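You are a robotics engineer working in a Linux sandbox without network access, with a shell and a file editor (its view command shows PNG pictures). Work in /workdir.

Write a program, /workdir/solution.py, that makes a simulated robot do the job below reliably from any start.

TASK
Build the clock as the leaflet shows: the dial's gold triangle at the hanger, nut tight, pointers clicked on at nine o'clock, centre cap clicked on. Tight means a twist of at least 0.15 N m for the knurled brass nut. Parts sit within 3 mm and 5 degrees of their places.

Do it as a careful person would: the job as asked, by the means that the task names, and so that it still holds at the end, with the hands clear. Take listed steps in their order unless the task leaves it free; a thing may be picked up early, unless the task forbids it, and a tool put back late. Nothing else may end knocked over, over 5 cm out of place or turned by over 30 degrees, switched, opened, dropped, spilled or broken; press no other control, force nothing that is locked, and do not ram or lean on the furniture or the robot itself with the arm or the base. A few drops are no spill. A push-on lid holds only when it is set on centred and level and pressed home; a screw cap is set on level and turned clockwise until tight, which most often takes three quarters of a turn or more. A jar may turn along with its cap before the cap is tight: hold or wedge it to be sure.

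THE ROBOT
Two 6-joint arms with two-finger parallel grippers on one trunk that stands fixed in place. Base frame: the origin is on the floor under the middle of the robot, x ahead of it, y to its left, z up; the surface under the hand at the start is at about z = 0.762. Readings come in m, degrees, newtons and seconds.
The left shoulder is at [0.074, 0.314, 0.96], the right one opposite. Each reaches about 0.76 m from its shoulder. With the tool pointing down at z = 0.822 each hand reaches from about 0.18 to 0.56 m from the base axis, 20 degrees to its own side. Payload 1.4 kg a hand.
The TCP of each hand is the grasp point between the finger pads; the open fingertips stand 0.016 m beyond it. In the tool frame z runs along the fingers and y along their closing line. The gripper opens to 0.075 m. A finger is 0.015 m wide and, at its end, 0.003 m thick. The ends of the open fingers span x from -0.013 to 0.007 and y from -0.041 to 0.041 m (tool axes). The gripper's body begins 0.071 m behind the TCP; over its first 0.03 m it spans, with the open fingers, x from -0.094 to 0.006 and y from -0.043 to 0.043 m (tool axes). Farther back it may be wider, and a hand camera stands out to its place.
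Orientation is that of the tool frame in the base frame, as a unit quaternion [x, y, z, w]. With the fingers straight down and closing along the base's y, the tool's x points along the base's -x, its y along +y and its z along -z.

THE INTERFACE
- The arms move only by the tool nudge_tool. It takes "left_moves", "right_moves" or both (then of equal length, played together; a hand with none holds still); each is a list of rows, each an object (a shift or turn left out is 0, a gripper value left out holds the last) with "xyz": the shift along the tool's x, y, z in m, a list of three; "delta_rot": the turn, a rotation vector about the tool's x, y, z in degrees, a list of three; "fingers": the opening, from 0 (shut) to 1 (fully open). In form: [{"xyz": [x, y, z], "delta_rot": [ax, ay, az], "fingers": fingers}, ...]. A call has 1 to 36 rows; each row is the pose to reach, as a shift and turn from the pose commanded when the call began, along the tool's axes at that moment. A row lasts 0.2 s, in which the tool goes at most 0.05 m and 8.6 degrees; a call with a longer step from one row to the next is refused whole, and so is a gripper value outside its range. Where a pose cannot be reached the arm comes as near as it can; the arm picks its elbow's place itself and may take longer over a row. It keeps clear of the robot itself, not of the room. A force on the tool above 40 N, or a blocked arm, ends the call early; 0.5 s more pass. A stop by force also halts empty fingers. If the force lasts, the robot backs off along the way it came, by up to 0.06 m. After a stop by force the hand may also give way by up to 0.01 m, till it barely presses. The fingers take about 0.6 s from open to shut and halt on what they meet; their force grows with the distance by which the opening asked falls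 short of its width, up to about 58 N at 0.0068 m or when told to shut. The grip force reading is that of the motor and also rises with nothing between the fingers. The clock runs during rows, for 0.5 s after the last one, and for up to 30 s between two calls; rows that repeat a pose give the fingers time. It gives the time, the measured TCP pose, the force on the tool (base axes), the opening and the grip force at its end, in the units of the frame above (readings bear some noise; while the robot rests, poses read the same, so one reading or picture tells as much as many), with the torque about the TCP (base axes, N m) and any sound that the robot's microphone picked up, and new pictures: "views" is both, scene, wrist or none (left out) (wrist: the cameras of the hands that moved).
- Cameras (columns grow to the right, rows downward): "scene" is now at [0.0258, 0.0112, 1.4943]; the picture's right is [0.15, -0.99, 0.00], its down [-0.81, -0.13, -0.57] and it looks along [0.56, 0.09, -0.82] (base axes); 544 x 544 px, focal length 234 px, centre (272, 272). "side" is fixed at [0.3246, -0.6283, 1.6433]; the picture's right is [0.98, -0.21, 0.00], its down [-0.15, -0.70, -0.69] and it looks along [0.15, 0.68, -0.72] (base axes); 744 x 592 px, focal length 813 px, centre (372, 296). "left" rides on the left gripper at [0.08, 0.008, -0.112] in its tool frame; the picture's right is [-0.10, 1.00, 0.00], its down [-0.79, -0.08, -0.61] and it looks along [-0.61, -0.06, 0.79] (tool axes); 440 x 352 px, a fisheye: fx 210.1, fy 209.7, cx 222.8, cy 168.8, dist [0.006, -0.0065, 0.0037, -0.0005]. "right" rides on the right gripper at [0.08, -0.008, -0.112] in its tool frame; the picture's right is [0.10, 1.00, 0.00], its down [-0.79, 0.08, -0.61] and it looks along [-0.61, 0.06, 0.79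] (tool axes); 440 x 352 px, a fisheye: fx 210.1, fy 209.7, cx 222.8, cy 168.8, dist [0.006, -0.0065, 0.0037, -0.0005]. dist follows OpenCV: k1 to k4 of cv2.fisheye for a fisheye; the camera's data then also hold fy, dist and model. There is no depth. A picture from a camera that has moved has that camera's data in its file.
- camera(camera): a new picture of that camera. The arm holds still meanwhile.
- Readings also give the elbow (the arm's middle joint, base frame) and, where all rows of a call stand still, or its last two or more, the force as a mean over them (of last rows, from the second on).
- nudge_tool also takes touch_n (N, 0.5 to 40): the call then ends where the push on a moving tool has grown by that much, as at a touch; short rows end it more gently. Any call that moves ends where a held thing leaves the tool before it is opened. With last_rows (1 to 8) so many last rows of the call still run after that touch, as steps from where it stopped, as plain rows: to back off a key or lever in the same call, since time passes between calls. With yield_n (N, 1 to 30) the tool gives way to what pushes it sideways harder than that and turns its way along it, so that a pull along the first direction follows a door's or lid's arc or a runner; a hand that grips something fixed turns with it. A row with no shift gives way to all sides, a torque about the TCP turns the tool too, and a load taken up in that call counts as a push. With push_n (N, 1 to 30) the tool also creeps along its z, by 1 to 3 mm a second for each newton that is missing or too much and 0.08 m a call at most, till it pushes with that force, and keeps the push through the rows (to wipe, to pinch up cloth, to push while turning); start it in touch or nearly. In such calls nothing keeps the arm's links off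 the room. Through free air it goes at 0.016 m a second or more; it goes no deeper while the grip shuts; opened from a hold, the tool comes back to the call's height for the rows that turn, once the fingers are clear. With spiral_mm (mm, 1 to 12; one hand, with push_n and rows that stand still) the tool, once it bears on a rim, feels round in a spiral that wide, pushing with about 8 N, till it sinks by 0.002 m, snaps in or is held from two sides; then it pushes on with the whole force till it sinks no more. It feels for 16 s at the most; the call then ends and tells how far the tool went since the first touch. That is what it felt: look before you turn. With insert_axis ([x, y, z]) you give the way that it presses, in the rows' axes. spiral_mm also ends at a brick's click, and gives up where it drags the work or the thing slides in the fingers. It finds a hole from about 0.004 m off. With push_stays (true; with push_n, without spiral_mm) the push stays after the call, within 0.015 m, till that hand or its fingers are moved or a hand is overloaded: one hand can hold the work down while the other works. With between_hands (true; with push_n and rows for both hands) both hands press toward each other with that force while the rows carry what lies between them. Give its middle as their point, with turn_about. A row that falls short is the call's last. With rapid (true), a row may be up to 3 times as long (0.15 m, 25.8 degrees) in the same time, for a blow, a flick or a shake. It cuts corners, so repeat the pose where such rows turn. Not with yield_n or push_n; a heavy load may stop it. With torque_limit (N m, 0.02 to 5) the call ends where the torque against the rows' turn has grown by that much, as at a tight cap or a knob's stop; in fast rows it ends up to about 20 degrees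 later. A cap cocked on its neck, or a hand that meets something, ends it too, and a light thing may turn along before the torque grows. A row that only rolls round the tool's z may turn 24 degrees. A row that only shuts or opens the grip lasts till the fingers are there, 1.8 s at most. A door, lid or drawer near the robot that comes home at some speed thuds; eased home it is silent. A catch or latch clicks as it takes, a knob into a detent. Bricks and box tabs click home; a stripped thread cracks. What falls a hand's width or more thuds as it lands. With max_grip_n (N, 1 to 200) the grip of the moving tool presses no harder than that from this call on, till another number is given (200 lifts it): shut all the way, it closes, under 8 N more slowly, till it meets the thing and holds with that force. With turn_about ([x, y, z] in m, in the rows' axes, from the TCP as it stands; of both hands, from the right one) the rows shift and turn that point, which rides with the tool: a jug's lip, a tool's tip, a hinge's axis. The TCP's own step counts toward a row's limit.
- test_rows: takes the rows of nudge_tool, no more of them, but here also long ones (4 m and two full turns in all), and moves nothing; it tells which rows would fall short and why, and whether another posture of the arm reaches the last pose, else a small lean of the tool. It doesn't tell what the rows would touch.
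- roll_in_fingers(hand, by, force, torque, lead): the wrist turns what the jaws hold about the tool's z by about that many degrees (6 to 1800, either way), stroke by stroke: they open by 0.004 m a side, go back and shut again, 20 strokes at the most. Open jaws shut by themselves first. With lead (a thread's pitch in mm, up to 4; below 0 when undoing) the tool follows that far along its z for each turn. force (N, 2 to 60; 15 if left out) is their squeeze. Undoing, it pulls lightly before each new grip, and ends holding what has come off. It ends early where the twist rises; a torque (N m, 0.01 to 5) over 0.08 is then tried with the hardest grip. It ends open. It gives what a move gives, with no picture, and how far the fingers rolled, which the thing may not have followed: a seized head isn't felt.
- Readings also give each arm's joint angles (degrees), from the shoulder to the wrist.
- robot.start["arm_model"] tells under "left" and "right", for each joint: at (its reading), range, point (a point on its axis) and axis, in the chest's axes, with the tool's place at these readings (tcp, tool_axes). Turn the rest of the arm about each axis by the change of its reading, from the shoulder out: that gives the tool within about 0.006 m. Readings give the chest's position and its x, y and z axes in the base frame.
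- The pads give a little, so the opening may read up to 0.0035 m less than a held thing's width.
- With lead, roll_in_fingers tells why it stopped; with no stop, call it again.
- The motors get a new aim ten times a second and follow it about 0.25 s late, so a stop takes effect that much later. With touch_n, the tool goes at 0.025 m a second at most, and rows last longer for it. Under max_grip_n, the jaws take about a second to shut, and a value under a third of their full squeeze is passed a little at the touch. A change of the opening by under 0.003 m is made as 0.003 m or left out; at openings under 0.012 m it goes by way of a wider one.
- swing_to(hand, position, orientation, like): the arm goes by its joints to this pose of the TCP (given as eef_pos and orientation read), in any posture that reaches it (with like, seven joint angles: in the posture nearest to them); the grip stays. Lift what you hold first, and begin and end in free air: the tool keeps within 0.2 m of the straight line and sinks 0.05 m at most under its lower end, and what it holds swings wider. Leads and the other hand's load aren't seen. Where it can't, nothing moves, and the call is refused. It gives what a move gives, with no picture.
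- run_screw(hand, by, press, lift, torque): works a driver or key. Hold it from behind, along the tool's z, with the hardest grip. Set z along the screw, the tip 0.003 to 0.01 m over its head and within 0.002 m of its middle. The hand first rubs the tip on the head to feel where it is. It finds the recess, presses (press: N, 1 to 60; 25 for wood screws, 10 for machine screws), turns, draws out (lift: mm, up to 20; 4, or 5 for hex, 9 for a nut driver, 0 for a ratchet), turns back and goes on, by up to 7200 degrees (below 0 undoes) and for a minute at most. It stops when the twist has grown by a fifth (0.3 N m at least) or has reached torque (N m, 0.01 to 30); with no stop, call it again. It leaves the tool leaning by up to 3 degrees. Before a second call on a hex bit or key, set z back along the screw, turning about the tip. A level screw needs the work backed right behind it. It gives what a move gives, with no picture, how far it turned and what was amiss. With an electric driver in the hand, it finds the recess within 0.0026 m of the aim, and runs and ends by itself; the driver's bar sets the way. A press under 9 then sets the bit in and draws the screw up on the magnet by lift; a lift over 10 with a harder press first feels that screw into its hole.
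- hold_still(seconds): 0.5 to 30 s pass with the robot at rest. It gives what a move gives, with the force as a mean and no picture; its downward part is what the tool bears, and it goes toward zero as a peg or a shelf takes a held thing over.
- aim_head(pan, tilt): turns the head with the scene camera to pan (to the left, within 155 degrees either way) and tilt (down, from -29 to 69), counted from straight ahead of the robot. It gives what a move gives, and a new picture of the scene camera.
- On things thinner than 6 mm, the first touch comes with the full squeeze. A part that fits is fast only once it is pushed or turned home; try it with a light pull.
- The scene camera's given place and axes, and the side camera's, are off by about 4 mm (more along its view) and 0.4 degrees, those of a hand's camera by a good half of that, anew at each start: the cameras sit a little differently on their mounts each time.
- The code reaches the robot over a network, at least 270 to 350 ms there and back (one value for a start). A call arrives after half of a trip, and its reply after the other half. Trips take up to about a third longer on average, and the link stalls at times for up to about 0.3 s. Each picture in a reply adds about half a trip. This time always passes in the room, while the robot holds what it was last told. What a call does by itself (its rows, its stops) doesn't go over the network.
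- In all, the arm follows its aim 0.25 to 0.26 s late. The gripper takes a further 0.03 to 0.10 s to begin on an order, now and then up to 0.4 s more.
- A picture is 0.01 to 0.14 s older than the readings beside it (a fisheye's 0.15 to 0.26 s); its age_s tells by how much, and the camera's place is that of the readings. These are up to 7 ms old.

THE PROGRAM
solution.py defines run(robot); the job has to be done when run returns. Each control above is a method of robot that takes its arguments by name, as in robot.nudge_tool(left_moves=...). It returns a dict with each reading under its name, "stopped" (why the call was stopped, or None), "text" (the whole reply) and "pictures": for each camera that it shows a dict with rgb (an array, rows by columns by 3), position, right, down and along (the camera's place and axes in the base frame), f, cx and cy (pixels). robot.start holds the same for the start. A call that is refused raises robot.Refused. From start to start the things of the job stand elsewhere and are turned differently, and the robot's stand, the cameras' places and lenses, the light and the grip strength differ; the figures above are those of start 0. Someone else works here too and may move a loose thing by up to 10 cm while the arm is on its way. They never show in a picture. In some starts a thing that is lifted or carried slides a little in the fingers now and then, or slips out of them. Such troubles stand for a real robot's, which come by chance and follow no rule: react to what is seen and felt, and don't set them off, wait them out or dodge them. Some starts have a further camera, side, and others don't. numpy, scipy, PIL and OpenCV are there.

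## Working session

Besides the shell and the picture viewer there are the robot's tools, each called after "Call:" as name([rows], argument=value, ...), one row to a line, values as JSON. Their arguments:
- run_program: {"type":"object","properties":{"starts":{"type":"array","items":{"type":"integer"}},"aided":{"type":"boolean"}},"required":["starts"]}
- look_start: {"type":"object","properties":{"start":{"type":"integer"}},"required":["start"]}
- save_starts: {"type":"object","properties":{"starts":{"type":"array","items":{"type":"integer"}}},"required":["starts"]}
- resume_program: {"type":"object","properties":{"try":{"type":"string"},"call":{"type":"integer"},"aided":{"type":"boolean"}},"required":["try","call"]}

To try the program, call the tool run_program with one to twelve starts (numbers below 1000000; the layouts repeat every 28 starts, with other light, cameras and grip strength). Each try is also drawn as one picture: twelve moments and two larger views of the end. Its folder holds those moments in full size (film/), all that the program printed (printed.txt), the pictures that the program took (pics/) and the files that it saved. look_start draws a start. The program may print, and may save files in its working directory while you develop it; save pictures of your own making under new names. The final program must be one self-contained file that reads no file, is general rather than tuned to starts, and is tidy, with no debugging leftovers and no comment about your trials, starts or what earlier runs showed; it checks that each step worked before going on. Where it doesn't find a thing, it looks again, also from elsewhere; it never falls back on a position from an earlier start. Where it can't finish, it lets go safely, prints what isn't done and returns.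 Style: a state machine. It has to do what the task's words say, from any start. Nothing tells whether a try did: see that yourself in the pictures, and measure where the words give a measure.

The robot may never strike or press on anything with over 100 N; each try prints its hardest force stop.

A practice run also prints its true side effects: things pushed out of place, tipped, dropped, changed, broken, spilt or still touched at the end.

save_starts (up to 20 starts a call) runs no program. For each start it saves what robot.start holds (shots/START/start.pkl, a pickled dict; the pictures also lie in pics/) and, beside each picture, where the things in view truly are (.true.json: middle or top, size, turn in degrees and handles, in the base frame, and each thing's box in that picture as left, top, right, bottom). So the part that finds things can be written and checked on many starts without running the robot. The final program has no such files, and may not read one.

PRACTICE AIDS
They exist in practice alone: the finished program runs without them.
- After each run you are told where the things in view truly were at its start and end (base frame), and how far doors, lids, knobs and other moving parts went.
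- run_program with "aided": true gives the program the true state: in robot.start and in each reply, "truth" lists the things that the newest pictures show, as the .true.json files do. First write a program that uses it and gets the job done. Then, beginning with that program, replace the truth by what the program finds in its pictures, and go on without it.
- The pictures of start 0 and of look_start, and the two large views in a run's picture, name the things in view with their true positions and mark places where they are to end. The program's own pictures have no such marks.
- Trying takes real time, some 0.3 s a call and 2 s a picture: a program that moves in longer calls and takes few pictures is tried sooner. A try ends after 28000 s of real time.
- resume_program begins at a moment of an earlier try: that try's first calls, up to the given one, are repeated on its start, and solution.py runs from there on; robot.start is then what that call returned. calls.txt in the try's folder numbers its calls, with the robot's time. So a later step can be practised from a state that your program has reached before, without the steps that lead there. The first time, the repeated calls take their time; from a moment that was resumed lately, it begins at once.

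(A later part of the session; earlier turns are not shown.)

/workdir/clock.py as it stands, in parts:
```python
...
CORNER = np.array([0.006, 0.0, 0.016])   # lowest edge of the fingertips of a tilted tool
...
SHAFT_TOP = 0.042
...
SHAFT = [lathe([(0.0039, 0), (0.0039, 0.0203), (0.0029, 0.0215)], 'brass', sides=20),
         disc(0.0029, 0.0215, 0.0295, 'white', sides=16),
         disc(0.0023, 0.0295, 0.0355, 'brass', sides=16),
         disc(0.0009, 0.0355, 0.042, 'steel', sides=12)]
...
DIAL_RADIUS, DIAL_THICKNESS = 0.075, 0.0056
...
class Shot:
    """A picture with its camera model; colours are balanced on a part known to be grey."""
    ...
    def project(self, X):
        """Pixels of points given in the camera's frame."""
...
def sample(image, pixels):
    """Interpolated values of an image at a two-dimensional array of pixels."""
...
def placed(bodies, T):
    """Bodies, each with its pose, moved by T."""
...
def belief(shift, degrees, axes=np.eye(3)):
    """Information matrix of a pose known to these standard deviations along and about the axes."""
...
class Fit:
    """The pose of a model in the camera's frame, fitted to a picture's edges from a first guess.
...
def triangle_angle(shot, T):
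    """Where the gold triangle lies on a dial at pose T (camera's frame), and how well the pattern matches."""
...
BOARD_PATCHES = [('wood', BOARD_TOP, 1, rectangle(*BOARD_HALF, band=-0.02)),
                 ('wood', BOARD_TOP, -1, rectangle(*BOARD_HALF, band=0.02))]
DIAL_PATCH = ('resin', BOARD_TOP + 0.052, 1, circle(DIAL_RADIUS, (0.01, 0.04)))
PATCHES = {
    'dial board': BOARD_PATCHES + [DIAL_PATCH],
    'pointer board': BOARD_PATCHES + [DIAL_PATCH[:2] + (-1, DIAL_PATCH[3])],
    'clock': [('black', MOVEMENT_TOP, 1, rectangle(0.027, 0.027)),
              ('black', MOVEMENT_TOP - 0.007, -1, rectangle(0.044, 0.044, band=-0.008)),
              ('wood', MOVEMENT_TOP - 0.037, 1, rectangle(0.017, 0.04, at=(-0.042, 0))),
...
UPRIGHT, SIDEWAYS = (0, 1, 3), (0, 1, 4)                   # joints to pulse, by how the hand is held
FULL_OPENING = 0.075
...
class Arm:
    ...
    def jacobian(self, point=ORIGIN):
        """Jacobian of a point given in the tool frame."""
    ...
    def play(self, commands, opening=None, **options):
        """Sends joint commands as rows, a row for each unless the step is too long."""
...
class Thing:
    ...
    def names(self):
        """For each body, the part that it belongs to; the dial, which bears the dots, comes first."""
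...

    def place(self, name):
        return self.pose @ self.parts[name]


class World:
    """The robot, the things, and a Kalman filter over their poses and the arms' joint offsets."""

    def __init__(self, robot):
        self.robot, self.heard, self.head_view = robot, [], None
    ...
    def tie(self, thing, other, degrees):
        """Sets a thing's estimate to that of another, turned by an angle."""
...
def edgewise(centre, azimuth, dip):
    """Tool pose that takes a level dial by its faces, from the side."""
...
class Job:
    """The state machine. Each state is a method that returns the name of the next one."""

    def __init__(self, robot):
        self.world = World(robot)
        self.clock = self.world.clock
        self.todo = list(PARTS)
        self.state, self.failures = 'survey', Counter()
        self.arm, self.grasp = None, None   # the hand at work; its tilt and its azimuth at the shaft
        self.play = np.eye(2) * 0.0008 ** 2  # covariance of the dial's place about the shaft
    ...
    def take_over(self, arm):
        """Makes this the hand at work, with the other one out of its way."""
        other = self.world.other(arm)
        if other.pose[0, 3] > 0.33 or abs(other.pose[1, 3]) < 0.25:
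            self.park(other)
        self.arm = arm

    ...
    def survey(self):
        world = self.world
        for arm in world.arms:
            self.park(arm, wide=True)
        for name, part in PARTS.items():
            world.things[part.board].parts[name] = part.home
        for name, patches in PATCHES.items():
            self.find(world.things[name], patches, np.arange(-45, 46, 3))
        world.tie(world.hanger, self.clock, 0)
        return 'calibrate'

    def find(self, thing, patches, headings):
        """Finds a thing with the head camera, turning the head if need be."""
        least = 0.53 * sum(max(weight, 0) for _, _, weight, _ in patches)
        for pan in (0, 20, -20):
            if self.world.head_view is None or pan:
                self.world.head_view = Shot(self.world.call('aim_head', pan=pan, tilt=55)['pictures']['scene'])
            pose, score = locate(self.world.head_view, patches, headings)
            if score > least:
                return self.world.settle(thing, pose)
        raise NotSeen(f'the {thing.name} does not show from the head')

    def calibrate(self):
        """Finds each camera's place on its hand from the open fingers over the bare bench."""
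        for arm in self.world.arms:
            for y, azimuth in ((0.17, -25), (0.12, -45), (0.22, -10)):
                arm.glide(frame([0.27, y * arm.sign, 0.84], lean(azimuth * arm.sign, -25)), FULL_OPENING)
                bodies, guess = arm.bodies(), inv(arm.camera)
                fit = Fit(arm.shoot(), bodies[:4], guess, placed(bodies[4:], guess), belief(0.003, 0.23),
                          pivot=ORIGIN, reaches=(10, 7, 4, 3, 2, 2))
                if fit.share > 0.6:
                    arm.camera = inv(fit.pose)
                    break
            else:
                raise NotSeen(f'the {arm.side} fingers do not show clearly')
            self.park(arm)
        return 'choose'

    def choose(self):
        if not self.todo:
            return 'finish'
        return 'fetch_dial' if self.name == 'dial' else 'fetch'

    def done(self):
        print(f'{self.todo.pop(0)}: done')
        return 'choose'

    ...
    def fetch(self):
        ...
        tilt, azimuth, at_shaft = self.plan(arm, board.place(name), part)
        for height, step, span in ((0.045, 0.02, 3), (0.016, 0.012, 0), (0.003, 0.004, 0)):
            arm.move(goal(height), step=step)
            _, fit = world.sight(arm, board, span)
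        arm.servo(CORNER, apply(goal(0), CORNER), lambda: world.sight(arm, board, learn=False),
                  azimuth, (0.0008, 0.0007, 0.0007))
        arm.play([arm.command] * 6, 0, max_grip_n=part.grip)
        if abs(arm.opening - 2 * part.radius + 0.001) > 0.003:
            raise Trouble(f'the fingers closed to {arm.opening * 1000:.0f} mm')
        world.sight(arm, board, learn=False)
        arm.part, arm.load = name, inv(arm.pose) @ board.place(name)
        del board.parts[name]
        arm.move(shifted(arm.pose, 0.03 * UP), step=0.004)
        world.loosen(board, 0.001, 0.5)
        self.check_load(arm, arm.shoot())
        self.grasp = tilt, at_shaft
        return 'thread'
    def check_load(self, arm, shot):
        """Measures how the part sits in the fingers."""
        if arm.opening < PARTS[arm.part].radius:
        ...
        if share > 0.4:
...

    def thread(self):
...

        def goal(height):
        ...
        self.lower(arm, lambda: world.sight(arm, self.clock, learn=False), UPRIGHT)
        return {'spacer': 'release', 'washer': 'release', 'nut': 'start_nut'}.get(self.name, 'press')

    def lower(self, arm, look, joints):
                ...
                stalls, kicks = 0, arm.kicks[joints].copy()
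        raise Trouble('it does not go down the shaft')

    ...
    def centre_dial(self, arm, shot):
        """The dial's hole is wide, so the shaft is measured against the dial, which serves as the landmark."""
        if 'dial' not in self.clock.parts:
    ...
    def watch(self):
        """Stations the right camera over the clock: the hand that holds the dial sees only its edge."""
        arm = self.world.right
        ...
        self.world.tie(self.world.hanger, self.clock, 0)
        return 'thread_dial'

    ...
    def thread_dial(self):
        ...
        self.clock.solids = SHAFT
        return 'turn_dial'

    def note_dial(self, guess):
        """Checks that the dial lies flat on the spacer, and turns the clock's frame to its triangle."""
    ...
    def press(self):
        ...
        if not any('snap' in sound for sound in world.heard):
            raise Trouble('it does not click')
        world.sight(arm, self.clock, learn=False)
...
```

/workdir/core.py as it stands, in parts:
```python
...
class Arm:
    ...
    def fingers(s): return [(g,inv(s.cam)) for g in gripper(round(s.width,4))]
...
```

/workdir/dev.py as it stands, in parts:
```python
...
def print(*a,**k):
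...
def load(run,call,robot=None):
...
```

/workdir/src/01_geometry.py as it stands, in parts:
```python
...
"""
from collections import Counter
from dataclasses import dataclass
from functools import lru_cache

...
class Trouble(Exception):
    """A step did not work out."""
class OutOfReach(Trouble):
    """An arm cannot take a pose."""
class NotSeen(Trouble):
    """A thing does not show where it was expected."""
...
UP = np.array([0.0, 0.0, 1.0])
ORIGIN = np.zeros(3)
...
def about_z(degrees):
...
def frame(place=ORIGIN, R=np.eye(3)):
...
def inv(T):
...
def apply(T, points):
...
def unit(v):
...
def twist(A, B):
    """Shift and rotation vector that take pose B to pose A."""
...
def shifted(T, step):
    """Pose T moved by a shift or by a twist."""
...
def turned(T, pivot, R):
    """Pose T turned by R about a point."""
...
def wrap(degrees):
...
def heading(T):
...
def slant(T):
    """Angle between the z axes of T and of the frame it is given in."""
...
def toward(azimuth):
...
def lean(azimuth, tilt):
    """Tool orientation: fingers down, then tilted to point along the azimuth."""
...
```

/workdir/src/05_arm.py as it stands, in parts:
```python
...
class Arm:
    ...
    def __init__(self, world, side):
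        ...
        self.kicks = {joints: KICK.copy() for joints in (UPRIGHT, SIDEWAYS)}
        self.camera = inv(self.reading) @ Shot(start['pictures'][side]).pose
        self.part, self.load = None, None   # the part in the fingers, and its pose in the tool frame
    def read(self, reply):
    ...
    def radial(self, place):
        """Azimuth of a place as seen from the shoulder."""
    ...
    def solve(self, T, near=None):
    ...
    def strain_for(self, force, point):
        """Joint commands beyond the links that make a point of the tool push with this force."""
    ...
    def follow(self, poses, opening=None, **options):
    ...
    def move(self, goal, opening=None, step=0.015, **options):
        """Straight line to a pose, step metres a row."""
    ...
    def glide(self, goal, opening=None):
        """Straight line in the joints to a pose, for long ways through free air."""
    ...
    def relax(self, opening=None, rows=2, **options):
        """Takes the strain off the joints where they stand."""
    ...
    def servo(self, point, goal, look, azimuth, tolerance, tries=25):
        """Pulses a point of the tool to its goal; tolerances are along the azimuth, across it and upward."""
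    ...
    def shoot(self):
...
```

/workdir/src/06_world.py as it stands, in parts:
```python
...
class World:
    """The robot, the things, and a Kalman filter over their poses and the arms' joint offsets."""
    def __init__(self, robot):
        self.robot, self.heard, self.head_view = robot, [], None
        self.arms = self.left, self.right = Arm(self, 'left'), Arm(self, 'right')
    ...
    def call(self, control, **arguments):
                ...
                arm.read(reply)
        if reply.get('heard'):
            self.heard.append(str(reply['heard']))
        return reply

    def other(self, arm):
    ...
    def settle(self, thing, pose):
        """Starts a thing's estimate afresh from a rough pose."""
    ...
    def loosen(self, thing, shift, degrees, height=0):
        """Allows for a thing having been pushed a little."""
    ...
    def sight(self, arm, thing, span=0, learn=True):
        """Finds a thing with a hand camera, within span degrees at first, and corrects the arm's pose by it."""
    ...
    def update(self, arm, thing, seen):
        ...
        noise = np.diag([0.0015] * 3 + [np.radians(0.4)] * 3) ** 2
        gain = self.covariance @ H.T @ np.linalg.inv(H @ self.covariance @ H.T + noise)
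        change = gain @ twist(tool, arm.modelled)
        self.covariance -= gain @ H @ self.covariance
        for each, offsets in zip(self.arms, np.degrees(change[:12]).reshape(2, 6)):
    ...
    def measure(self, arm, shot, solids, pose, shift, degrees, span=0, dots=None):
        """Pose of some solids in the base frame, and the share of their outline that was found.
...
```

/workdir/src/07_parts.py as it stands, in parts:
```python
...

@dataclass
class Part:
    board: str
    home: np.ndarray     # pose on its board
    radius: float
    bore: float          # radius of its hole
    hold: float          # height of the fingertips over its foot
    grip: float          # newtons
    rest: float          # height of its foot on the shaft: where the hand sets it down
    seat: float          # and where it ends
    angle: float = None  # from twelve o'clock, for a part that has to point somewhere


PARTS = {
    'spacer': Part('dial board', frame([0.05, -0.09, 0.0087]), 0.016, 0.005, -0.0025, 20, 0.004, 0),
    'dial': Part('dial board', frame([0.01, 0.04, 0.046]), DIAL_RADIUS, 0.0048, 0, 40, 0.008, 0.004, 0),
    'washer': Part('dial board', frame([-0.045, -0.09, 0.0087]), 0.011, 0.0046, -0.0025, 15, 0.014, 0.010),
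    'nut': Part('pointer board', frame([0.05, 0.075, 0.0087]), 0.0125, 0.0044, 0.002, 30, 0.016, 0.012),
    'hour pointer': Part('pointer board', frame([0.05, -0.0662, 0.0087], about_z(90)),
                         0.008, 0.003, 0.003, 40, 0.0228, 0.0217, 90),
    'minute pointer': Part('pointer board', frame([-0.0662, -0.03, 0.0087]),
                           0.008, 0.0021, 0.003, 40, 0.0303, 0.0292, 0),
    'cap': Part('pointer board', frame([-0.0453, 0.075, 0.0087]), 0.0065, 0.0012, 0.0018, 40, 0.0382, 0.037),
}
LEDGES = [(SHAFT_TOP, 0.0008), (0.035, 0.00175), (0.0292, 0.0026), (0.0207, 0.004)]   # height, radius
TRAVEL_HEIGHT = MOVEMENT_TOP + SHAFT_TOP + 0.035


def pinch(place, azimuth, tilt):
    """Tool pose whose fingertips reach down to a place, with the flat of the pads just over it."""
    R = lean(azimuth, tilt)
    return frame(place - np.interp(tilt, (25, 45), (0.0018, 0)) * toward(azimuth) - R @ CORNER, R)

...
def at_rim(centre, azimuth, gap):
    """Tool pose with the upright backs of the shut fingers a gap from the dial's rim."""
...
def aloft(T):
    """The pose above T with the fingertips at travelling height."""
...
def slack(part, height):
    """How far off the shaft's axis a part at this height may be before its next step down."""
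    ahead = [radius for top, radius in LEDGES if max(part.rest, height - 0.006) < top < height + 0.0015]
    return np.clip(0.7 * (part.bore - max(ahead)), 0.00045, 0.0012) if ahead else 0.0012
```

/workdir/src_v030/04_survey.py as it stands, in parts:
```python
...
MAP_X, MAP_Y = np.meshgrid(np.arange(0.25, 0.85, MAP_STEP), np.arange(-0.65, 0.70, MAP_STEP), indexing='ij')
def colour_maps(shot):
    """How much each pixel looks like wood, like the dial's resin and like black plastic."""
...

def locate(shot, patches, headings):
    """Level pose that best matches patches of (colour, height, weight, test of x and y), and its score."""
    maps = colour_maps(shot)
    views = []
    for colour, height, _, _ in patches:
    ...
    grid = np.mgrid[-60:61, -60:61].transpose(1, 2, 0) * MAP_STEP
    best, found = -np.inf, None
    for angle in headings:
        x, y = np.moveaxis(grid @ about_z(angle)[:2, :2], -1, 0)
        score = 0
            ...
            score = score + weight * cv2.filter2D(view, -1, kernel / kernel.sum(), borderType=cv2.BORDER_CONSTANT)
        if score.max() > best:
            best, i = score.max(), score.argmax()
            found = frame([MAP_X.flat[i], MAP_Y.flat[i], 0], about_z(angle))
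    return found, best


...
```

```bash
cd /workdir && grep -rhi "torque\|twist" runs/*/printed.txt runs/*/log.txt 2>/dev/null | grep -i "stop" | cut -c1-220 | sort | uniq -c | sort -rn | head -5
python3 - <<'E'
p='src/07_parts.py'; s=open(p).read()
a=s.index('@dataclass'); b=s.index('def pinch')
s=s[:a]+'''@dataclass
class Part:
    board: str
    home: np.ndarray     # pose on its board
    width: float         # between the fingers
    bore: float          # radius of its hole
    hold: float          # height of the fingertips over its foot
    grip: float          # newtons
    rest: float          # height of its foot on the shaft: where the hand sets it down
    seat: float          # and where it ends
    angle: float = None  # from twelve o'clock, for a part that has to point somewhere


PARTS = {
    'spacer': Part('dial board', frame([0.05, -0.09, 0.0087]), 0.032, 0.005, -0.0025, 20, 0.004, 0),
    'dial': Part('dial board', frame([0.01, 0.04, 0.046]), 0.0065, 0.0048, 0, 40, 0.007, 0.004, 0),
    'washer': Part('dial board', frame([-0.045, -0.09, 0.0087]), 0.022, 0.0046, -0.0025, 15, 0.014, 0.010),
    'nut': Part('pointer board', frame([0.05, 0.075, 0.0087]), 0.025, 0.0044, 0.002, 30, 0.016, 0.012),
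    'hour pointer': Part('pointer board', frame([0.05, -0.0662, 0.0087], about_z(90)),
                         0.016, 0.0031, 0.003, 48, 0.0228, 0.0217, 90),
    'minute pointer': Part('pointer board', frame([-0.0662, -0.03, 0.0087]),
                           0.016, 0.0025, 0.003, 48, 0.0303, 0.0292, 0),
    'cap': Part('pointer board', frame([-0.0453, 0.075, 0.0087]), 0.013, 0.0012, 0.0018, 48, 0.0382, 0.037),
}
LEDGES = {SHAFT_TOP: 0.0009, 0.0355: 0.0023, 0.0295: 0.0029, 0.0215: 0.0039}   # the shaft's radius under each
TRAVEL_HEIGHT = MOVEMENT_TOP + SHAFT_TOP + 0.035
PITCH = 0.00075          # of the nut's thread
TWIST = 0.25             # N m at which the nut is left
DIAL_LEAD = 1.7          # the dial is set ahead by this much, since the nut drags it clockwise


'''+s[b:]
s=s.replace("for top, radius in LEDGES if","for top, radius in LEDGES.items() if")
open(p,'w').write(s)

p='src/04_survey.py'; s=open(p).read()
s=s.replace('''def locate(shot, patches, headings):
    """Level pose that best matches patches of (colour, height, weight, test of x and y), and its score."""
    maps = colour_maps(shot)
''','''def locate(shot, patches, near=None):
    """Level pose that best matches patches of (colour, height, weight, test of x and y); None if none does.

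    With near, only places within a short push of that pose count.
    """
    maps = colour_maps(shot)
    allowed = True if near is None else np.hypot(MAP_X - near[0, 3], MAP_Y - near[1, 3]) < 0.2
''')
s=s.replace('''    best, found = -np.inf, None
    for angle in headings:
''','''    best, found = 0.53 * sum(max(weight, 0) for _, _, weight, _ in patches), None
    for angle in np.arange(-45, 46, 3) + (0 if near is None else heading(near)):
''')
s=s.replace('''        if score.max() > best:
            best, i = score.max(), score.argmax()
            found = frame([MAP_X.flat[i], MAP_Y.flat[i], 0], about_z(angle))
    return found, best
''','''        i = (score * allowed).argmax()
        if score.flat[i] > best:
            best, found = score.flat[i], frame([MAP_X.flat[i], MAP_Y.flat[i], 0], about_z(angle))
    return found
''')
open(p,'w').write(s)

p='src/06_world.py'; s=open(p).read()
s=s.replace("self.robot, self.heard, self.head_view = robot, [], None","self.robot, self.clicked = robot, False")
s=s.replace('''        if reply.get('heard'):
            self.heard.append(str(reply['heard']))
''','''        self.clicked |= 'snap' in str(reply.get('heard'))
''')
s=s.replace('''        gain = self.covariance @ H.T @ np.linalg.inv(H @ self.covariance @ H.T + noise)
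        change = gain @ twist(tool, arm.modelled)
''','''        miss = twist(tool, arm.modelled)
        if thing is not self.clock and miss @ np.linalg.solve(H @ self.covariance @ H.T + noise, miss) > 60:
            self.loosen(thing, 0.05, 15)     # someone has moved it
        gain = self.covariance @ H.T @ np.linalg.inv(H @ self.covariance @ H.T + noise)
        change = gain @ miss
''')
open(p,'w').write(s)
E
cat > src/08_job.py <<'E'

# ---------------------------------------------------------------- the job

class Moves:
    """What the states share: where the work stands, and the moves and looks they are made of."""

    def __init__(self, robot):
        self.world = World(robot)
        self.clock = self.world.clock
        self.todo = list(PARTS)
        self.tries = Counter()
        self.arm = None                       # the hand at work
        self.grasp = None                     # its tilt, and its azimuth at the shaft
        self.taken_at = None                  # its pose when it took the part
        self.strokes = None                   # tilt, first and last azimuth of a stroke round the nut
        self.play = np.eye(2) * 0.0008 ** 2   # covariance of the dial's place about the shaft
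        for name, part in PARTS.items():
            self.world.things[part.board].parts[name] = part.home

    @property
    def name(self):
        return self.todo[0] if self.todo else 'clock'

    @property
    def part(self):
        return PARTS[self.name]

    @property
    def board(self):
        return self.world.things[self.part.board]

    @property
    def shaft(self):
        return self.clock.pose[:3, 3]

    @property
    def dial_angle(self):
        return heading(inv(self.world.hanger.pose) @ self.clock.pose)

    @property
    def twelve(self):
        return heading(self.clock.pose) - self.dial_angle / 2

    @property
    def variation(self):
        """0 at first, then 1 and -1 in turn: a step that failed is tried a little differently."""
        return (0, 1, -1)[self.tries[self.name] % 3]

    def on_shaft(self, height):
        return self.shaft + height * UP

    def count(self, what, most):
        self.tries[what] += 1
        if self.tries[what] > most:
            raise Trouble(f'{most} {what} were not enough')

    # ---- getting about

    def rise(self, arm):
        """Takes the hand up to travelling height, and a little nearer if it cannot go straight up."""
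        if apply(arm.pose, CORNER)[2] < TRAVEL_HEIGHT - 0.008:
            back = -toward(arm.radial(arm.pose[:3, 3]))
            goals = [shifted(aloft(arm.pose), by * back) for by in (0, 0.01, 0.02, 0.04)]
            arm.move(max(goals, key=lambda goal: arm.bend([goal], margin=1) > 0))

    def park(self, arm):
        goal = frame([0.25, 0.46 * arm.sign, 1.0], lean(0, 0))
        if np.linalg.norm(arm.pose[:3, 3] - goal[:3, 3]) > 0.07:
            self.rise(arm)
            arm.glide(goal)

    def take_over(self, arm):
        """Makes this the hand at work, with the other one out of its way."""
        self.park(self.world.other(arm))
        self.arm = arm
        self.rise(arm)

    def overlook(self, arm, swing=0, back=0.02, height=0.09):
        """Takes the open hand to where its camera sees the whole clock, swing degrees round from straight on."""
        azimuth = arm.radial(self.shaft) + swing
        for more, tilt in ((0, 32), (0, 40), (0.01, 45), (0.025, 48), (0.04, 50), (0.06, 50)):
            post = frame(self.on_shaft(height) - (back + more) * toward(azimuth), lean(azimuth, tilt))
            if arm.bend([post]) > 38:
                break
        self.rise(arm)
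        arm.glide(post, FULL_OPENING)
        arm.relax()

    # ---- looking

    def find(self, wanted, again=False):
        """Finds things, given with their patches, from the head, which is turned if need be."""
        for arm in self.world.arms:
            self.park(arm)
        wanted = dict(wanted)
        for pan in (0, 20, -20):
            shot = Shot(self.world.call('aim_head', pan=pan, tilt=55)['pictures']['scene'])
            for name in list(wanted):
                thing = self.world.things[name]
                pose = locate(shot, wanted[name], thing.pose if again else None)
                if pose is not None:
                    self.world.settle(thing, pose)
                    del wanted[name]
            if not wanted:
                return
        raise NotSeen(f'the {" and the ".join(wanted)} cannot be seen from the head')

    def holds(self, arm):
        return abs(arm.opening - self.part.width + 0.001) < 0.0035

    def check_load(self, arm, shot):
        """Measures how the part sits in the fingers."""
        if not self.holds(arm):
            raise Trouble('it has left the fingers')
        pose, share = self.world.measure(arm, shot, SHAPES[self.name], arm.pose @ arm.load,
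                                         (0.0001, 0.001, 0.001), 3)
        if share > 0.4:
            arm.load = inv(arm.pose) @ pose

    def see_dial(self, arm, guess, span=0):
        """The dial's pose, with x toward the triangle."""
        for wider in (0, 4, 9):
            shot = arm.shoot()
            pose, _ = self.world.measure(arm, shot, SHAPES['dial'], guess, 0.01, (5, 5, 1), span + wider)
            angle, match = triangle_angle(shot, inv(arm.pose @ arm.camera) @ pose)
            pose, share = self.world.measure(arm, shot, SHAPES['dial'], pose @ frame(R=about_z(angle)),
                                             0.005, 3, dots=DIAL_DOTS)
            if share > 0.5 and match > 0.15:
                return pose
        raise NotSeen(f'the dial does not show in the {arm.side} camera')

    def centre_dial(self, arm, shot):
        """The dial's hole is wide, so the shaft is measured against the dial, which serves as the landmark."""
        if 'dial' not in self.clock.parts:
            return
        pose, share = self.world.measure(arm, shot, SHAFT, self.clock.pose, (0.0001, 0.002, 0.0002), 0.1)
        self.play += np.eye(2) * 0.0001 ** 2
        if share > 0.5:
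            line = apply(inv(self.clock.pose) @ arm.pose, arm.camera[:3, 3])
            across = unit(np.array([-line[1], line[0]]))
            gain = self.play @ across / (across @ self.play @ across + 0.0002 ** 2)
            self.play -= np.outer(gain, across @ self.play)
            shift = np.r_[gain * (across @ (inv(self.clock.pose) @ pose)[:2, 3]), 0]
            self.clock.parts['dial'] = shifted(self.clock.parts['dial'], -shift)
            arm.bias[:3] -= self.clock.pose[:3, :3] @ shift

    def find_shaft(self, arm):
        """Measures afresh, from two sides, where the shaft stands in the dial's hole."""
        self.play = np.eye(2) * 0.0008 ** 2
        for swing in (-30, 30):
            self.overlook(arm, swing, back=0.01, height=0.08)
            self.centre_dial(arm, self.world.sight(arm, self.clock, span=5)[0])

    def survey_part(self, arm):
        """Looks over the clock and returns the part's pose in the clock's frame, with the picture."""
        self.overlook(arm, 20 * self.variation, back=0.01, height=0.08)
        shot, _ = self.world.sight(arm, self.clock, span=5)
        pose, share = self.world.measure(arm, shot, SHAPES[self.name], self.clock.place(self.name),
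                                         (0.0003, 0.001, 0.002), (0.5, 0.5, 5))
        if self.name == 'spacer':
            # Black on black shows no edge, but the spacer hides the foot of the brass bush.
            to_camera = inv(arm.pose @ arm.camera)
            front = 0.0039 * unit(inv(to_camera)[:3, 3] - self.shaft) * [1, 1, 0]
            probes = apply(to_camera, [self.on_shaft(height) + front for height in (0.001, 0.012)])
            foot, brass = sample(shot.light, shot.project(probes)[None])[0] @ [1, 0, -1]
            share = 1 - foot / max(brass, 1e-3)
        if share < 0.3:
            raise NotSeen('it does not show on the shaft')
        return inv(self.clock.pose) @ pose

    # ---- handling

    def plan(self, arm):
        """A score, the tilt, and the azimuths on the board and at the shaft, at which an arm moves the part best."""
        part, source = self.part, self.board.place(self.name)
        place, ahead = source[:3, 3], arm.radial(self.shaft)
        if part.angle is None:
            pairs = [(arm.radial(place), ahead)]
        else:
            tip = self.twelve + part.angle
            clear = [azimuth for azimuth in ahead + np.array([0, 5, -5, 10, -10, 15, -15, 20, -20])
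                     if abs(wrap(tip - azimuth)) < 46]    # no finger over the blade
            pairs = [(azimuth + wrap(heading(source) - tip), azimuth) for azimuth in clear[:3]]
        options = [(-np.inf, 0, 0, 0)]
        for tilt in range(26, 53, 2):
            for there, here in pairs:
                ends = pinch(place, there, tilt), pinch(self.on_shaft(part.seat), here, tilt)
                bend = all(arm.bend([aloft(T)]) for T in ends) and min(arm.bend([T]) for T in ends)
                if bend:
                    score = min(bend, 54 + 7 * self.variation) - 0.5 * tilt - 2 * max(tilt - 44, 0)
                    options.append((score - 0.1 * abs(here - ahead), tilt, there, here))
        return max(options)

    def pick_up(self, arm, load):
        """Notes that the fingers hold the part, at this pose in the tool frame."""
        if not self.holds(arm):
            raise Trouble(f'the fingers closed to {arm.opening * 1000:.0f} mm')
        arm.part, arm.load, self.taken_at = self.name, load, arm.pose
        del self.board.parts[self.name]
        self.world.loosen(self.board, 0.001, 0.5)

    def put_down(self, arm, height):
        """Notes that the part now belongs to the clock, at this height."""
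        angle = heading(inv(self.clock.pose) @ arm.pose @ arm.load)
        arm.part, self.clock.parts[self.name] = None, frame(height * UP, about_z(angle))

    def let_go(self, arm, lift=0.02):
        arm.relax()
        arm.relax(self.part.width + 0.015, rows=3)
        arm.move(shifted(arm.pose, lift * UP), step=0.005)

    def lower(self, arm, look, joints, doubt):
        """Lowers the held part round the shaft.

        Where it lands on a ledge, it is lifted and tried at the likeliest place that is left.
        doubt is how far off its measured place may be, along the arm and across it.
        """
        azimuth = arm.radial(self.shaft)
        places = np.mgrid[-20:21, -20:21].reshape(2, -1).T * 0.0002
        chance = np.exp(-0.5 * np.sum((places / doubt) ** 2, 1))

        def where():
            return (apply(arm.pose, arm.load[:3, 3]) - self.shaft) @ about_z(azimuth)

        def pulse(shift):
            arm.pulse(shift, azimuth, arm.load[:3, 3], look, joints)

        for _ in range(12):
            touches = self.sink(places[chance.argmax()], where, pulse, arm.kicks[joints])
            ledge = where()[2]
            if ledge < self.part.rest + 0.002:
                return
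            for touch in touches:
                chance *= 1 - 0.6 * np.exp(-0.5 * np.sum((places - touch) ** 2, 1) / slack(self.part, ledge) ** 2)
            for _ in range(5):
                if where()[2] < ledge + 0.0008:
                    pulse(np.array([0, 0, 0.0015]))
            look(closely=True)
        raise Trouble('it does not go down the shaft')

    def sink(self, aim, where, pulse, kicks):
        """Pulses the held part down at a place about the shaft's axis; returns where it would go no lower."""
        part, learned = self.part, kicks.copy()
        lowest, touches, steers = where()[2], [], 0
        while where()[2] > part.rest + 0.001:
            at = where()
            room, steer = slack(part, at[2]), np.clip(0.85 * (aim - at[:2]), -0.003, 0.003)
            if len(touches) >= (3 if min(abs(at[2] - top) for top in [part.rest, *LEDGES]) < 0.002 else 8):
                kicks[:] = learned    # it was not friction that held the joints back
                break
            if np.abs(aim - at[:2]).max() > room and steers < (10 if at[2] > SHAFT_TOP + 0.001 else 3):
                steers += 1
                pulse(steer)
                continue
            pulse(np.r_[steer, -min(at[2] - part.rest, 3.3 * room)])
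            touches, steers = touches + [where()[:2]], 0
            if where()[2] < lowest - 0.0004:
                lowest, touches, learned = where()[2], [], kicks.copy()
        return touches

    def turn(self, arm, by, **options):
        """Turns the hand about the shaft, bearing down lightly."""
        start, axis = arm.pose, self.on_shaft(self.part.rest)
        arc = [turned(start, axis, about_z(a)) for a in np.linspace(0, by, int(abs(by) / 4.5) + 2)[1:]]
        arm.follow(arc, strain=arm.strain_for(-2.5 * UP, apply(inv(start), axis)), **options)

    def sweep(self, arm):
        """A score, the tilt, and the first and last azimuth of an arm's best stroke round the nut."""
        options, ahead = [], arm.radial(self.shaft)
        for tilt in (28, 32, 36, 40, 44):
            first, last = (max([a for a in range(0, most + 1, 5) if least < arm.bend(
                [pinch(self.on_shaft(height), ahead + way * a, tilt) for height in (0.014, 0.03)])], default=-50)
                for way, most, least in ((1, 50, 54), (-1, 55, 42)))
            options.append((first + last - 1.5 * tilt, tilt, ahead + first, ahead - last))
        return max(options)

    def at_nut(self, azimuth, above):
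        foot = self.clock.parts['nut'][2, 3]
        return pinch(self.on_shaft(max(foot + 0.0005, 0.014) + above), azimuth, self.strokes[0])

    def stroke(self, first, last, grip, **options):
        """Takes the nut at one azimuth, turns it to the other and lets go; tells whether its twist ended the turn."""
        world, arm, part = self.world, self.arm, self.part

        def look():
            world.sight(arm, self.clock, learn=False)

        now = np.degrees(np.arctan2(arm.pose[1, 2], arm.pose[0, 2]))
        way = np.linspace(now, first, int(abs(first - now) / 7) + 2)
        arm.follow([self.at_nut(azimuth, 0.011) for azimuth in way], part.width + 0.015)
        world.loosen(self.clock, 0.0002, 1)
        self.centre_dial(arm, world.sight(arm, self.clock)[0])
        arm.move(self.at_nut(first, 0.001), step=0.004)
        look()
        arm.servo(CORNER, apply(self.at_nut(first, 0), CORNER), look, first, (0.002, 0.0016, 0.0013))
        arm.relax(0, rows=5, max_grip_n=grip)
        if not self.holds(arm):
            raise Trouble(f'the fingers closed to {arm.opening * 1000:.0f} mm')
        start, tight = heading(arm.pose), False
        try:
            self.turn(arm, last - first, **options)
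        except Stopped as stop:
            tight = 'torque' in str(stop) or 'twist' in str(stop)
        foot = self.clock.parts['nut'][2, 3] + PITCH * wrap(heading(arm.pose) - start) / 360
        self.clock.parts['nut'] = frame(max(part.seat, foot) * UP)
        self.let_go(arm, lift=0.011)
        return tight

    def rub(self, arm, by):
        """Turns the dial with the backs of the shut fingers on its rim."""
        centre = self.on_shaft(PARTS['dial'].seat + DIAL_THICKNESS / 2)
        azimuth = arm.radial(centre) - by / 2
        run_up = azimuth - 3 * np.sign(by)    # takes up the joints' slack before the touch
        arm.glide(aloft(at_rim(centre, run_up, 0.015)), 0)
        self.world.sight(arm, self.clock, span=5)
        arm.move(at_rim(centre, run_up, 0.012))
        self.world.sight(arm, self.clock, learn=False)
        arm.move(at_rim(centre, azimuth, 0.003), step=0.003, strain=0)
        arm.move(at_rim(centre, azimuth, 0), step=0.002, strain=arm.strain_for(1.5 * toward(azimuth), CORNER))
        arc = [at_rim(centre, azimuth + a, -0.001) for a in np.linspace(0, by, int(abs(by) / 3) + 3)[1:]]
        arm.follow(arc, strain=arm.strain_for(1.5 * toward(azimuth + by / 2), CORNER))
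        arm.move(at_rim(centre, azimuth + by, 0.012), step=0.004, strain=0)

E
```

```text
      1 dict_keys(['stopped', 'text', 'clock', 'left_eef_pos', 'left_orientation', 'left_force', 'left_ft_torque', 'left_gripper_width', 'left_grip_force', 'left_joint angles', 'left_elbow', 'right_eef_pos', 'right_orientation',
```

```bash
cd /workdir && python3 - <<'E'
p='src/08_job.py'; s=open(p).read()
s=s.replace("((0, 32), (0, 40), (0.01, 45)","((0, 40), (0.01, 45)")
s=s.replace("self.taken_at = None                  # its pose when it took the part","self.taken_at = None                  # its pose over the board when it took the part")
s=s.replace('''    @property
    def shaft(self):''','''    @property
    def holder(self):
        """The thing on which the part lies."""
        return self.clock if self.name in self.clock.parts else self.board

    @property
    def shaft(self):''')
s=s.replace("part, source = self.part, self.board.place(self.name)","part, source = self.part, self.holder.place(self.name)")
s=s.replace('''        arm.part, arm.load, self.taken_at = self.name, load, arm.pose
        del self.board.parts[self.name]
        self.world.loosen(self.board, 0.001, 0.5)
''','''        if self.holder is self.board:
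            self.taken_at = inv(self.board.pose) @ arm.pose
            self.world.loosen(self.board, 0.001, 0.5)
        arm.part, arm.load = self.name, load
        del self.holder.parts[self.name]
''')
s=s.replace('''    def lower(self''','''    def withdraw(self, arm):
        """Opens the fingers, draws the hand back along them and takes it up."""
        arm.part = None
        for opening in (self.part.width + 0.005, self.part.width + 0.017):
            arm.relax(max(arm.opening, opening), rows=3)
        if apply(arm.pose, CORNER)[2] < TRAVEL_HEIGHT - 0.008:
            arm.move(shifted(arm.pose, -0.045 * arm.pose[:3, 2]), step=0.006)
        self.rise(arm)

    def lower(self''')
s=s.replace('''    def centre_dial(self''','''    def note_dial(self, pose):
        """Turns the clock's frame to the triangle of a dial at this pose, which has to lie flat on the spacer."""
        pose, seat = inv(self.world.hanger.pose) @ pose, PARTS['dial'].seat * UP
        self.clock.parts['dial'], self.clock.solids = frame(seat), SHAFT
        self.world.tie(self.clock, self.world.hanger, heading(pose))
        self.world.loosen(self.clock, 0.0007, 3)
        if abs(pose[2, 3] - seat[2]) > 0.009 or slant(pose) > 5:
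            raise Trouble('the dial does not lie flat on the spacer')

    def read_dial(self, arm):
        """Looks at the dial from above and returns its angle from the hanger."""
        self.overlook(arm, 20 * self.variation, back=0.04)
        self.note_dial(self.see_dial(arm, self.clock.place('dial'), span=5))
        self.world.sight(arm, self.clock, span=3)
        return self.dial_angle

    def centre_dial(self''')
s=s.replace('''    def stroke(self''','''    def go_to_nut(self):
        """Brings the hand that can turn the nut farthest over it."""
        arm = max(self.world.arms, key=self.sweep)
        self.take_over(arm)
        self.overlook(arm)
        self.world.sight(arm, self.clock, span=9)
        self.strokes = _, first, last = self.sweep(arm)[1:]
        if first - last < 30:
            raise OutOfReach('neither hand can turn it')
        arm.move(self.at_nut(arm.radial(self.shaft), 0.02), self.part.width + 0.015)
        self.centre_dial(arm, self.world.sight(arm, self.clock)[0])
        return first, last

    def stroke(self''')
open(p,'w').write(s)
p='src/07_parts.py'; s=open(p).read()
s=s.replace("LEDGES = {","CLICKING = ('hour pointer', 'minute pointer', 'cap')\nLEDGES = {")
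open(p,'w').write(s)
p='src/01_geometry.py'; s=open(p).read()
s=s.replace("from collections import Counter\n","from collections import Counter\nfrom contextlib import suppress\n")
open(p,'w').write(s)
E
cat > src/09_job2.py <<'E'

class Job(Moves):
    """The state machine. Each state is a method that returns the name of the next one."""

    def run(self):
        state = 'survey'
        while state:
            try:
                state = self.step(state)
            except (Trouble, self.world.robot.Refused) as trouble:
                print(f'{self.name}: {trouble}')
                self.tries[self.name] += 1
                if state in ('give_up', 'finish'):
                    state = 'report'
                else:
                    state = 'recover' if self.tries[self.name] <= 5 else 'give_up'

    def step(self, state):
        return getattr(self, state)()

    # ---- beginning

    def survey(self):
        self.find(PATCHES)
        self.world.tie(self.world.hanger, self.clock, 0)
        return 'calibrate'

    def calibrate(self):
        """Finds each camera's place on its hand from the open fingers over the bare bench."""
        for arm in self.world.arms:
            for y, azimuth in ((0.17, -25), (0.12, -45), (0.22, -10)):
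                arm.glide(frame([0.27, y * arm.sign, 0.84], lean(azimuth * arm.sign, -25)), FULL_OPENING)
                bodies, guess = arm.bodies(), inv(arm.camera)
                fit = Fit(arm.shoot(), bodies[:4], guess, placed(bodies[4:], guess), belief(0.003, 0.23),
                          pivot=ORIGIN, reaches=(10, 7, 4, 3, 2, 2))
                if fit.share > 0.6:
                    arm.camera = inv(fit.pose)
                    break
            else:
                raise NotSeen(f'the {arm.side} fingers do not show clearly')
            self.park(arm)
        return 'choose'

    def choose(self):
        """Takes the work up where the next part stands."""
        if not self.todo:
            return 'finish'
        if self.arm and self.arm.part:
            return 'watch' if self.name == 'dial' else 'thread'
        if self.holder is self.clock:
            return {'dial': 'turn_dial', 'nut': 'run_down_nut'}.get(self.name, 'inspect')
        return 'fetch_dial' if self.name == 'dial' else 'fetch'

    def done(self):
        print(f'{self.todo.pop(0)}: done')
        self.world.clicked = False
        return 'choose'

    # ---- the small parts

    def fetch(self):
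        world, name, part, holder = self.world, self.name, self.part, self.holder
        arm = max(world.arms, key=self.plan)
        score, tilt, azimuth, _ = self.plan(arm)
        if score == -np.inf:
            raise OutOfReach('neither hand can carry it level')

        def goal(height):
            return pinch(holder.place(name)[:3, 3] + (part.hold + height) * UP, azimuth, tilt)

        def look():
            world.sight(arm, holder, learn=False)

        self.take_over(arm)
        arm.glide(aloft(goal(0)), part.width + 0.02)
        world.sight(arm, holder, span=9)
        _, tilt, azimuth, at_shaft = self.plan(arm)
        shown = []
        for height, step, span in ((0.045, 0.02, 3), (0.016, 0.012, 0), (0.003, 0.004, 0)):
            arm.move(goal(height), step=step)
            shown.append(holder.share_of(name, world.sight(arm, holder, span)[1]))
        if max(shown) < 0.4:
            raise NotSeen(f'it does not show on the {holder.name}')
        arm.servo(CORNER, apply(goal(0), CORNER), look, azimuth, (0.0008, 0.0007, 0.0007))
        arm.play([arm.command] * 6, 0, max_grip_n=part.grip)
        look()
        self.pick_up(arm, inv(arm.pose) @ holder.place(name))
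        self.grasp = tilt, at_shaft
        arm.move(shifted(arm.pose, 0.03 * UP), step=0.004)
        self.check_load(arm, arm.shoot())
        return 'thread'

    def thread(self):
        world, arm, part = self.world, self.arm, self.part
        tilt, azimuth = self.grasp

        def goal(height):
            R = lean(azimuth, tilt)
            if part.angle is not None:
                R = about_z(self.twelve + part.angle - heading(frame(R=R) @ arm.load)) @ R
            return frame(self.on_shaft(height) - R @ arm.load[:3, 3], R)

        def look(closely=False):
            shot, _ = world.sight(arm, self.clock, learn=False)
            if closely or not self.holds(arm):
                self.check_load(arm, shot)

        self.rise(arm)
        arm.glide(aloft(goal(0)))
        self.check_load(arm, world.sight(arm, self.clock, span=9)[0])
        for height, step in ((0.018, 0.012), (0.007, 0.004)):
            arm.move(goal(SHAFT_TOP + height), step=step)
            shot, _ = world.sight(arm, self.clock)
        self.check_load(arm, shot)
        self.centre_dial(arm, shot)
        self.lower(arm, look, UPRIGHT, doubt=(0.0012, 0.0005))
        if self.name in CLICKING:
            return 'press' if part.angle is None else 'align'
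        return 'start_nut' if self.name == 'nut' else 'release'

    def align(self):
        """Turns a pointer that has shifted in the fingers back to its hour."""
        arm = self.arm
        for _ in range(5):
            self.check_load(arm, self.world.sight(arm, self.clock, learn=False)[0])
            miss = wrap(self.twelve + self.part.angle - heading(arm.pose @ arm.load))
            if abs(miss) < 2:
                return 'press'
            self.turn(arm, miss)
        raise Trouble('it does not turn to its hour')

    def press(self):
        """Presses the held part down till it clicks; a hard push leans outward to spare the weak wrist."""
        arm, outward = self.arm, toward(self.arm.radial(self.shaft))
        at = arm.link
        for force in (6, 11, 15, 18, 21, 24, 27, 30):
            if self.world.clicked:
                break
            for spread in np.linspace(0, 0.4, 9):
                strain = arm.strain_for(force * (spread * outward - UP), arm.load[:3, 3])
                if np.linalg.norm(arm.jacobian()[3:] @ strain) < 19:
                    break
            with suppress(Stopped, OutOfReach):
                arm.play([at + strain] * 3)
        with suppress(Stopped):
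            arm.play([at] * 3)
        if not self.world.clicked:
            raise Trouble('it does not click')
        return 'release'

    def release(self):
        self.put_down(self.arm, self.part.seat)
        self.let_go(self.arm, lift=0.03)
        return 'inspect'

    def inspect(self):
        """Checks the part where it was left; one that is not home yet is taken up again."""
        part, pose = self.part, self.survey_part(self.arm)
        high = pose[2, 3] > part.seat + 0.0025
        if not self.world.clicked and (high or self.name in CLICKING):
            self.count('fresh starts', 4)
            self.clock.parts[self.name] = frame(max(pose[2, 3], part.seat) * UP, about_z(heading(pose)))
            return 'fetch'
        if high:
            raise Trouble('it sits too high')
        self.clock.parts[self.name] = frame(part.seat * UP, about_z(heading(pose)))
        if part.angle is not None and abs(wrap(heading(self.clock.pose @ pose) - self.twelve - part.angle)) > 6:
            raise Trouble('it does not point to its hour')
        return 'done'

    # ---- the dial

    def fetch_dial(self):
        world, arm, board = self.world, self.world.left, self.board

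        def goal(back, up):
            centre = apply(board.place('dial'), DIAL_THICKNESS / 2 * UP)
            return shifted(edgewise(centre, azimuth, 10), up * UP - back * toward(azimuth))

        for azimuth in range(-6 * abs(self.variation), -80, -3):
            if arm.bend([goal(0.04, 0.09), goal(0.04, 0.01), goal(0, 0), goal(0, 0.1)], margin=8 + 3 * self.variation):
                break
        self.take_over(arm)
        arm.glide(goal(0.04, 0.09), 0.032)
        world.sight(arm, board, span=9)
        for back, up, step in ((0.04, 0.012, 0.02), (0.02, 0.003, 0.012), (0, 0.002, 0.006)):
            arm.move(goal(back, up), step=step)
            world.sight(arm, board)
        start = arm.pose
        for opening, up in ((0.022, 0.003), (0.014, 0.006), (0, 0.008)):
            arm.move(shifted(start, up * UP), opening, strain=0, max_grip_n=self.part.grip)
            arm.play([arm.command] * 3, opening)
        self.pick_up(arm, inv(edgewise(DIAL_THICKNESS / 2 * UP, 0, 0)))
        arm.move(shifted(arm.pose, 0.03 * UP), step=0.006)
        arm.move(shifted(start, 0.1 * UP))
        return 'watch'

    def watch(self):
        """Stations the right camera over the clock: the hand that holds the dial sees only its edge."""
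        world = self.world
        self.overlook(world.right, back=0.06, height=0.125)
        world.sight(world.right, self.clock, span=9)
        world.sight(world.right, self.clock)
        world.tie(world.hanger, self.clock, 0)
        return 'thread_dial'

    def thread_dial(self):
        arm, observer, part = self.world.left, self.world.right, self.part

        def goal(height):
            R = edgewise(ORIGIN, azimuth, dip)[:3, :3]
            return frame(self.on_shaft(height) - R @ arm.load[:3, 3], R)

        def look(closely=False):
            if not self.holds(arm):
                raise Trouble('it has left the fingers')
            expected = arm.pose @ arm.load
            arm.bias[:3] += (self.see_dial(observer, expected, 2 * closely) - expected)[:3, 3]

        for dip, azimuth in ((dip, azimuth) for dip in range(3, 13) for azimuth in range(-90, -40, 3)):
            low = goal(part.seat)
            if arm.bend([goal(SHAFT_TOP + 0.025), low, shifted(low, -0.045 * low[:3, 2])]):
                break
        arm.glide(goal(SHAFT_TOP + 0.025))
        arm.load = inv(arm.pose) @ self.see_dial(observer, arm.pose @ arm.load, span=5)
        for height, step in ((0.014, 0.008), (0.006, 0.004)):
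            arm.move(goal(SHAFT_TOP + height), step=step)
            look()
        self.lower(arm, look, SIDEWAYS, doubt=(0.0012, 0.0012))
        self.note_dial(frame(self.on_shaft(part.seat), about_z(heading(arm.pose @ arm.load))))
        self.withdraw(arm)
        self.note_dial(self.see_dial(observer, self.clock.place('dial')))
        return 'turn_dial'

    def turn_dial(self):
        """Rubs the dial round till its triangle is at the hanger."""
        arm = self.arm
        self.take_over(arm)
        angle, lost = self.read_dial(arm), 0
        for _ in range(8):
            miss = DIAL_LEAD - angle
            if abs(miss) < 1.6:
                break
            by = np.clip(miss + lost * np.sign(miss), -50, 50)
            self.rub(arm, by)
            before, angle = angle, self.read_dial(arm)
            lost = np.clip((lost + np.sign(by) * (by + before - angle)) / 2, 0, 4) if abs(by) < 15 else 0
        if self.name == 'dial' and abs(angle) > 4:
            raise Trouble('it does not turn to the hanger')
        self.find_shaft(arm)
        return 'done' if self.name == 'dial' else 'run_down_nut'

    # ---- the nut

    def start_nut(self):
        self.put_down(self.arm, self.part.rest)
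        self.turn(self.arm, -12)
        self.let_go(self.arm, lift=0.03)
        return 'run_down_nut'

    def run_down_nut(self):
        """Spins the nut down with a light grip; a dial that has crept is set right while it is still free."""
        first, last = self.go_to_nut()
        while (gap := self.clock.parts['nut'][2, 3] - self.part.seat) > 0.0003:
            self.count('strokes', 90)
            self.stroke(first, last, grip=18)
            if gap < 0.0009 and self.dial_angle < -1.2:
                return 'turn_dial'
        return 'tighten'

    def tighten(self):
        """The nut is tight when its twist has ended two strokes running."""
        stops = 0
        while stops < 2:
            self.count('hard strokes', 16)
            stops = stops + 1 if self.stroke(*self.strokes[1:], grip=45, torque_limit=TWIST) else 0
        return 'check_nut'

    def check_nut(self):
        self.world.loosen(self.clock, 0.0002, 1)
        self.find_shaft(self.arm)
        if self.survey_part(self.arm)[2, 3] > self.part.seat + 0.002 or abs(self.dial_angle) > 4.3:
            return 'undo_nut'
        return 'done'

    def undo_nut(self):
        """Frees the dial, or a nut that has jammed, by most of a turn."""
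        self.count('loosenings', 2)
        first, last = self.go_to_nut()
        for _ in range(int(300 / (first - last - 15)) + 1):
            self.stroke(last + 15, first, grip=50)
        del self.tries['hard strokes']
        return 'turn_dial'

    # ---- trouble, and the end

    def recover(self):
        """Gets the hand clear and looks round afresh, so that the work can be taken up where it stands."""
        arm, name = self.arm, self.name
        if arm is None:
            return 'survey'
        arm.relax()
        if arm.part and self.holds(arm):
            self.rise(arm)
            return 'choose'
        if arm.part:
            place = apply(inv(self.clock.pose) @ arm.pose, arm.load[:3, 3])
            if np.hypot(*place[:2]) < 0.005 and place[2] < SHAFT_TOP:
                self.put_down(arm, self.part.rest)
            else:
                self.board.parts[name] = self.part.home
        self.withdraw(arm)
        if self.holder is self.board:
            self.find({self.board.name: BOARD_PATCHES + [DIAL_PATCH] * ('dial' in self.board.parts)}, again=True)
        return 'choose'

    def give_up(self):
        """Sets a held part back where it was taken from."""
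        arm = self.arm
        if arm is None:
            return 'finish'
        if arm.part and self.holds(arm):
            self.rise(arm)
            arm.glide(aloft(self.board.pose @ self.taken_at))
            with suppress(NotSeen):
                self.world.sight(arm, self.board, span=9)
            arm.move(shifted(self.board.pose @ self.taken_at, 0.003 * UP), step=0.006)
        self.withdraw(arm)
        return 'finish'

    def finish(self):
        for arm in self.world.arms:
            self.park(arm)
        return 'report'

    def report(self):
        print(f'Not done: {", ".join(self.todo)}.' if self.todo else 'The clock is built.')


def run(robot):
    Job(robot).run()
E
python3 - <<'E'
p='/workdir/src/06_world.py'; s=open(p).read()
s=s.replace('''    def place(self, name):
        return self.pose @ self.parts[name]
''','''    def place(self, name):
        return self.pose @ self.parts[name]

    def share_of(self, name, fit):
        """How much of one part's outline a fit of this thing has found."""
        own = np.array(self.names())[fit.owners] == name
        return fit.found[own].sum() / max(own.sum(), 8)
''')
open(p,'w').write(s)
E
./build.sh; python3 -m pyflakes clock.py 2>/dev/null || python3 -c "import clock"; python3 --version
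```

```text
Python 3.13.15
```

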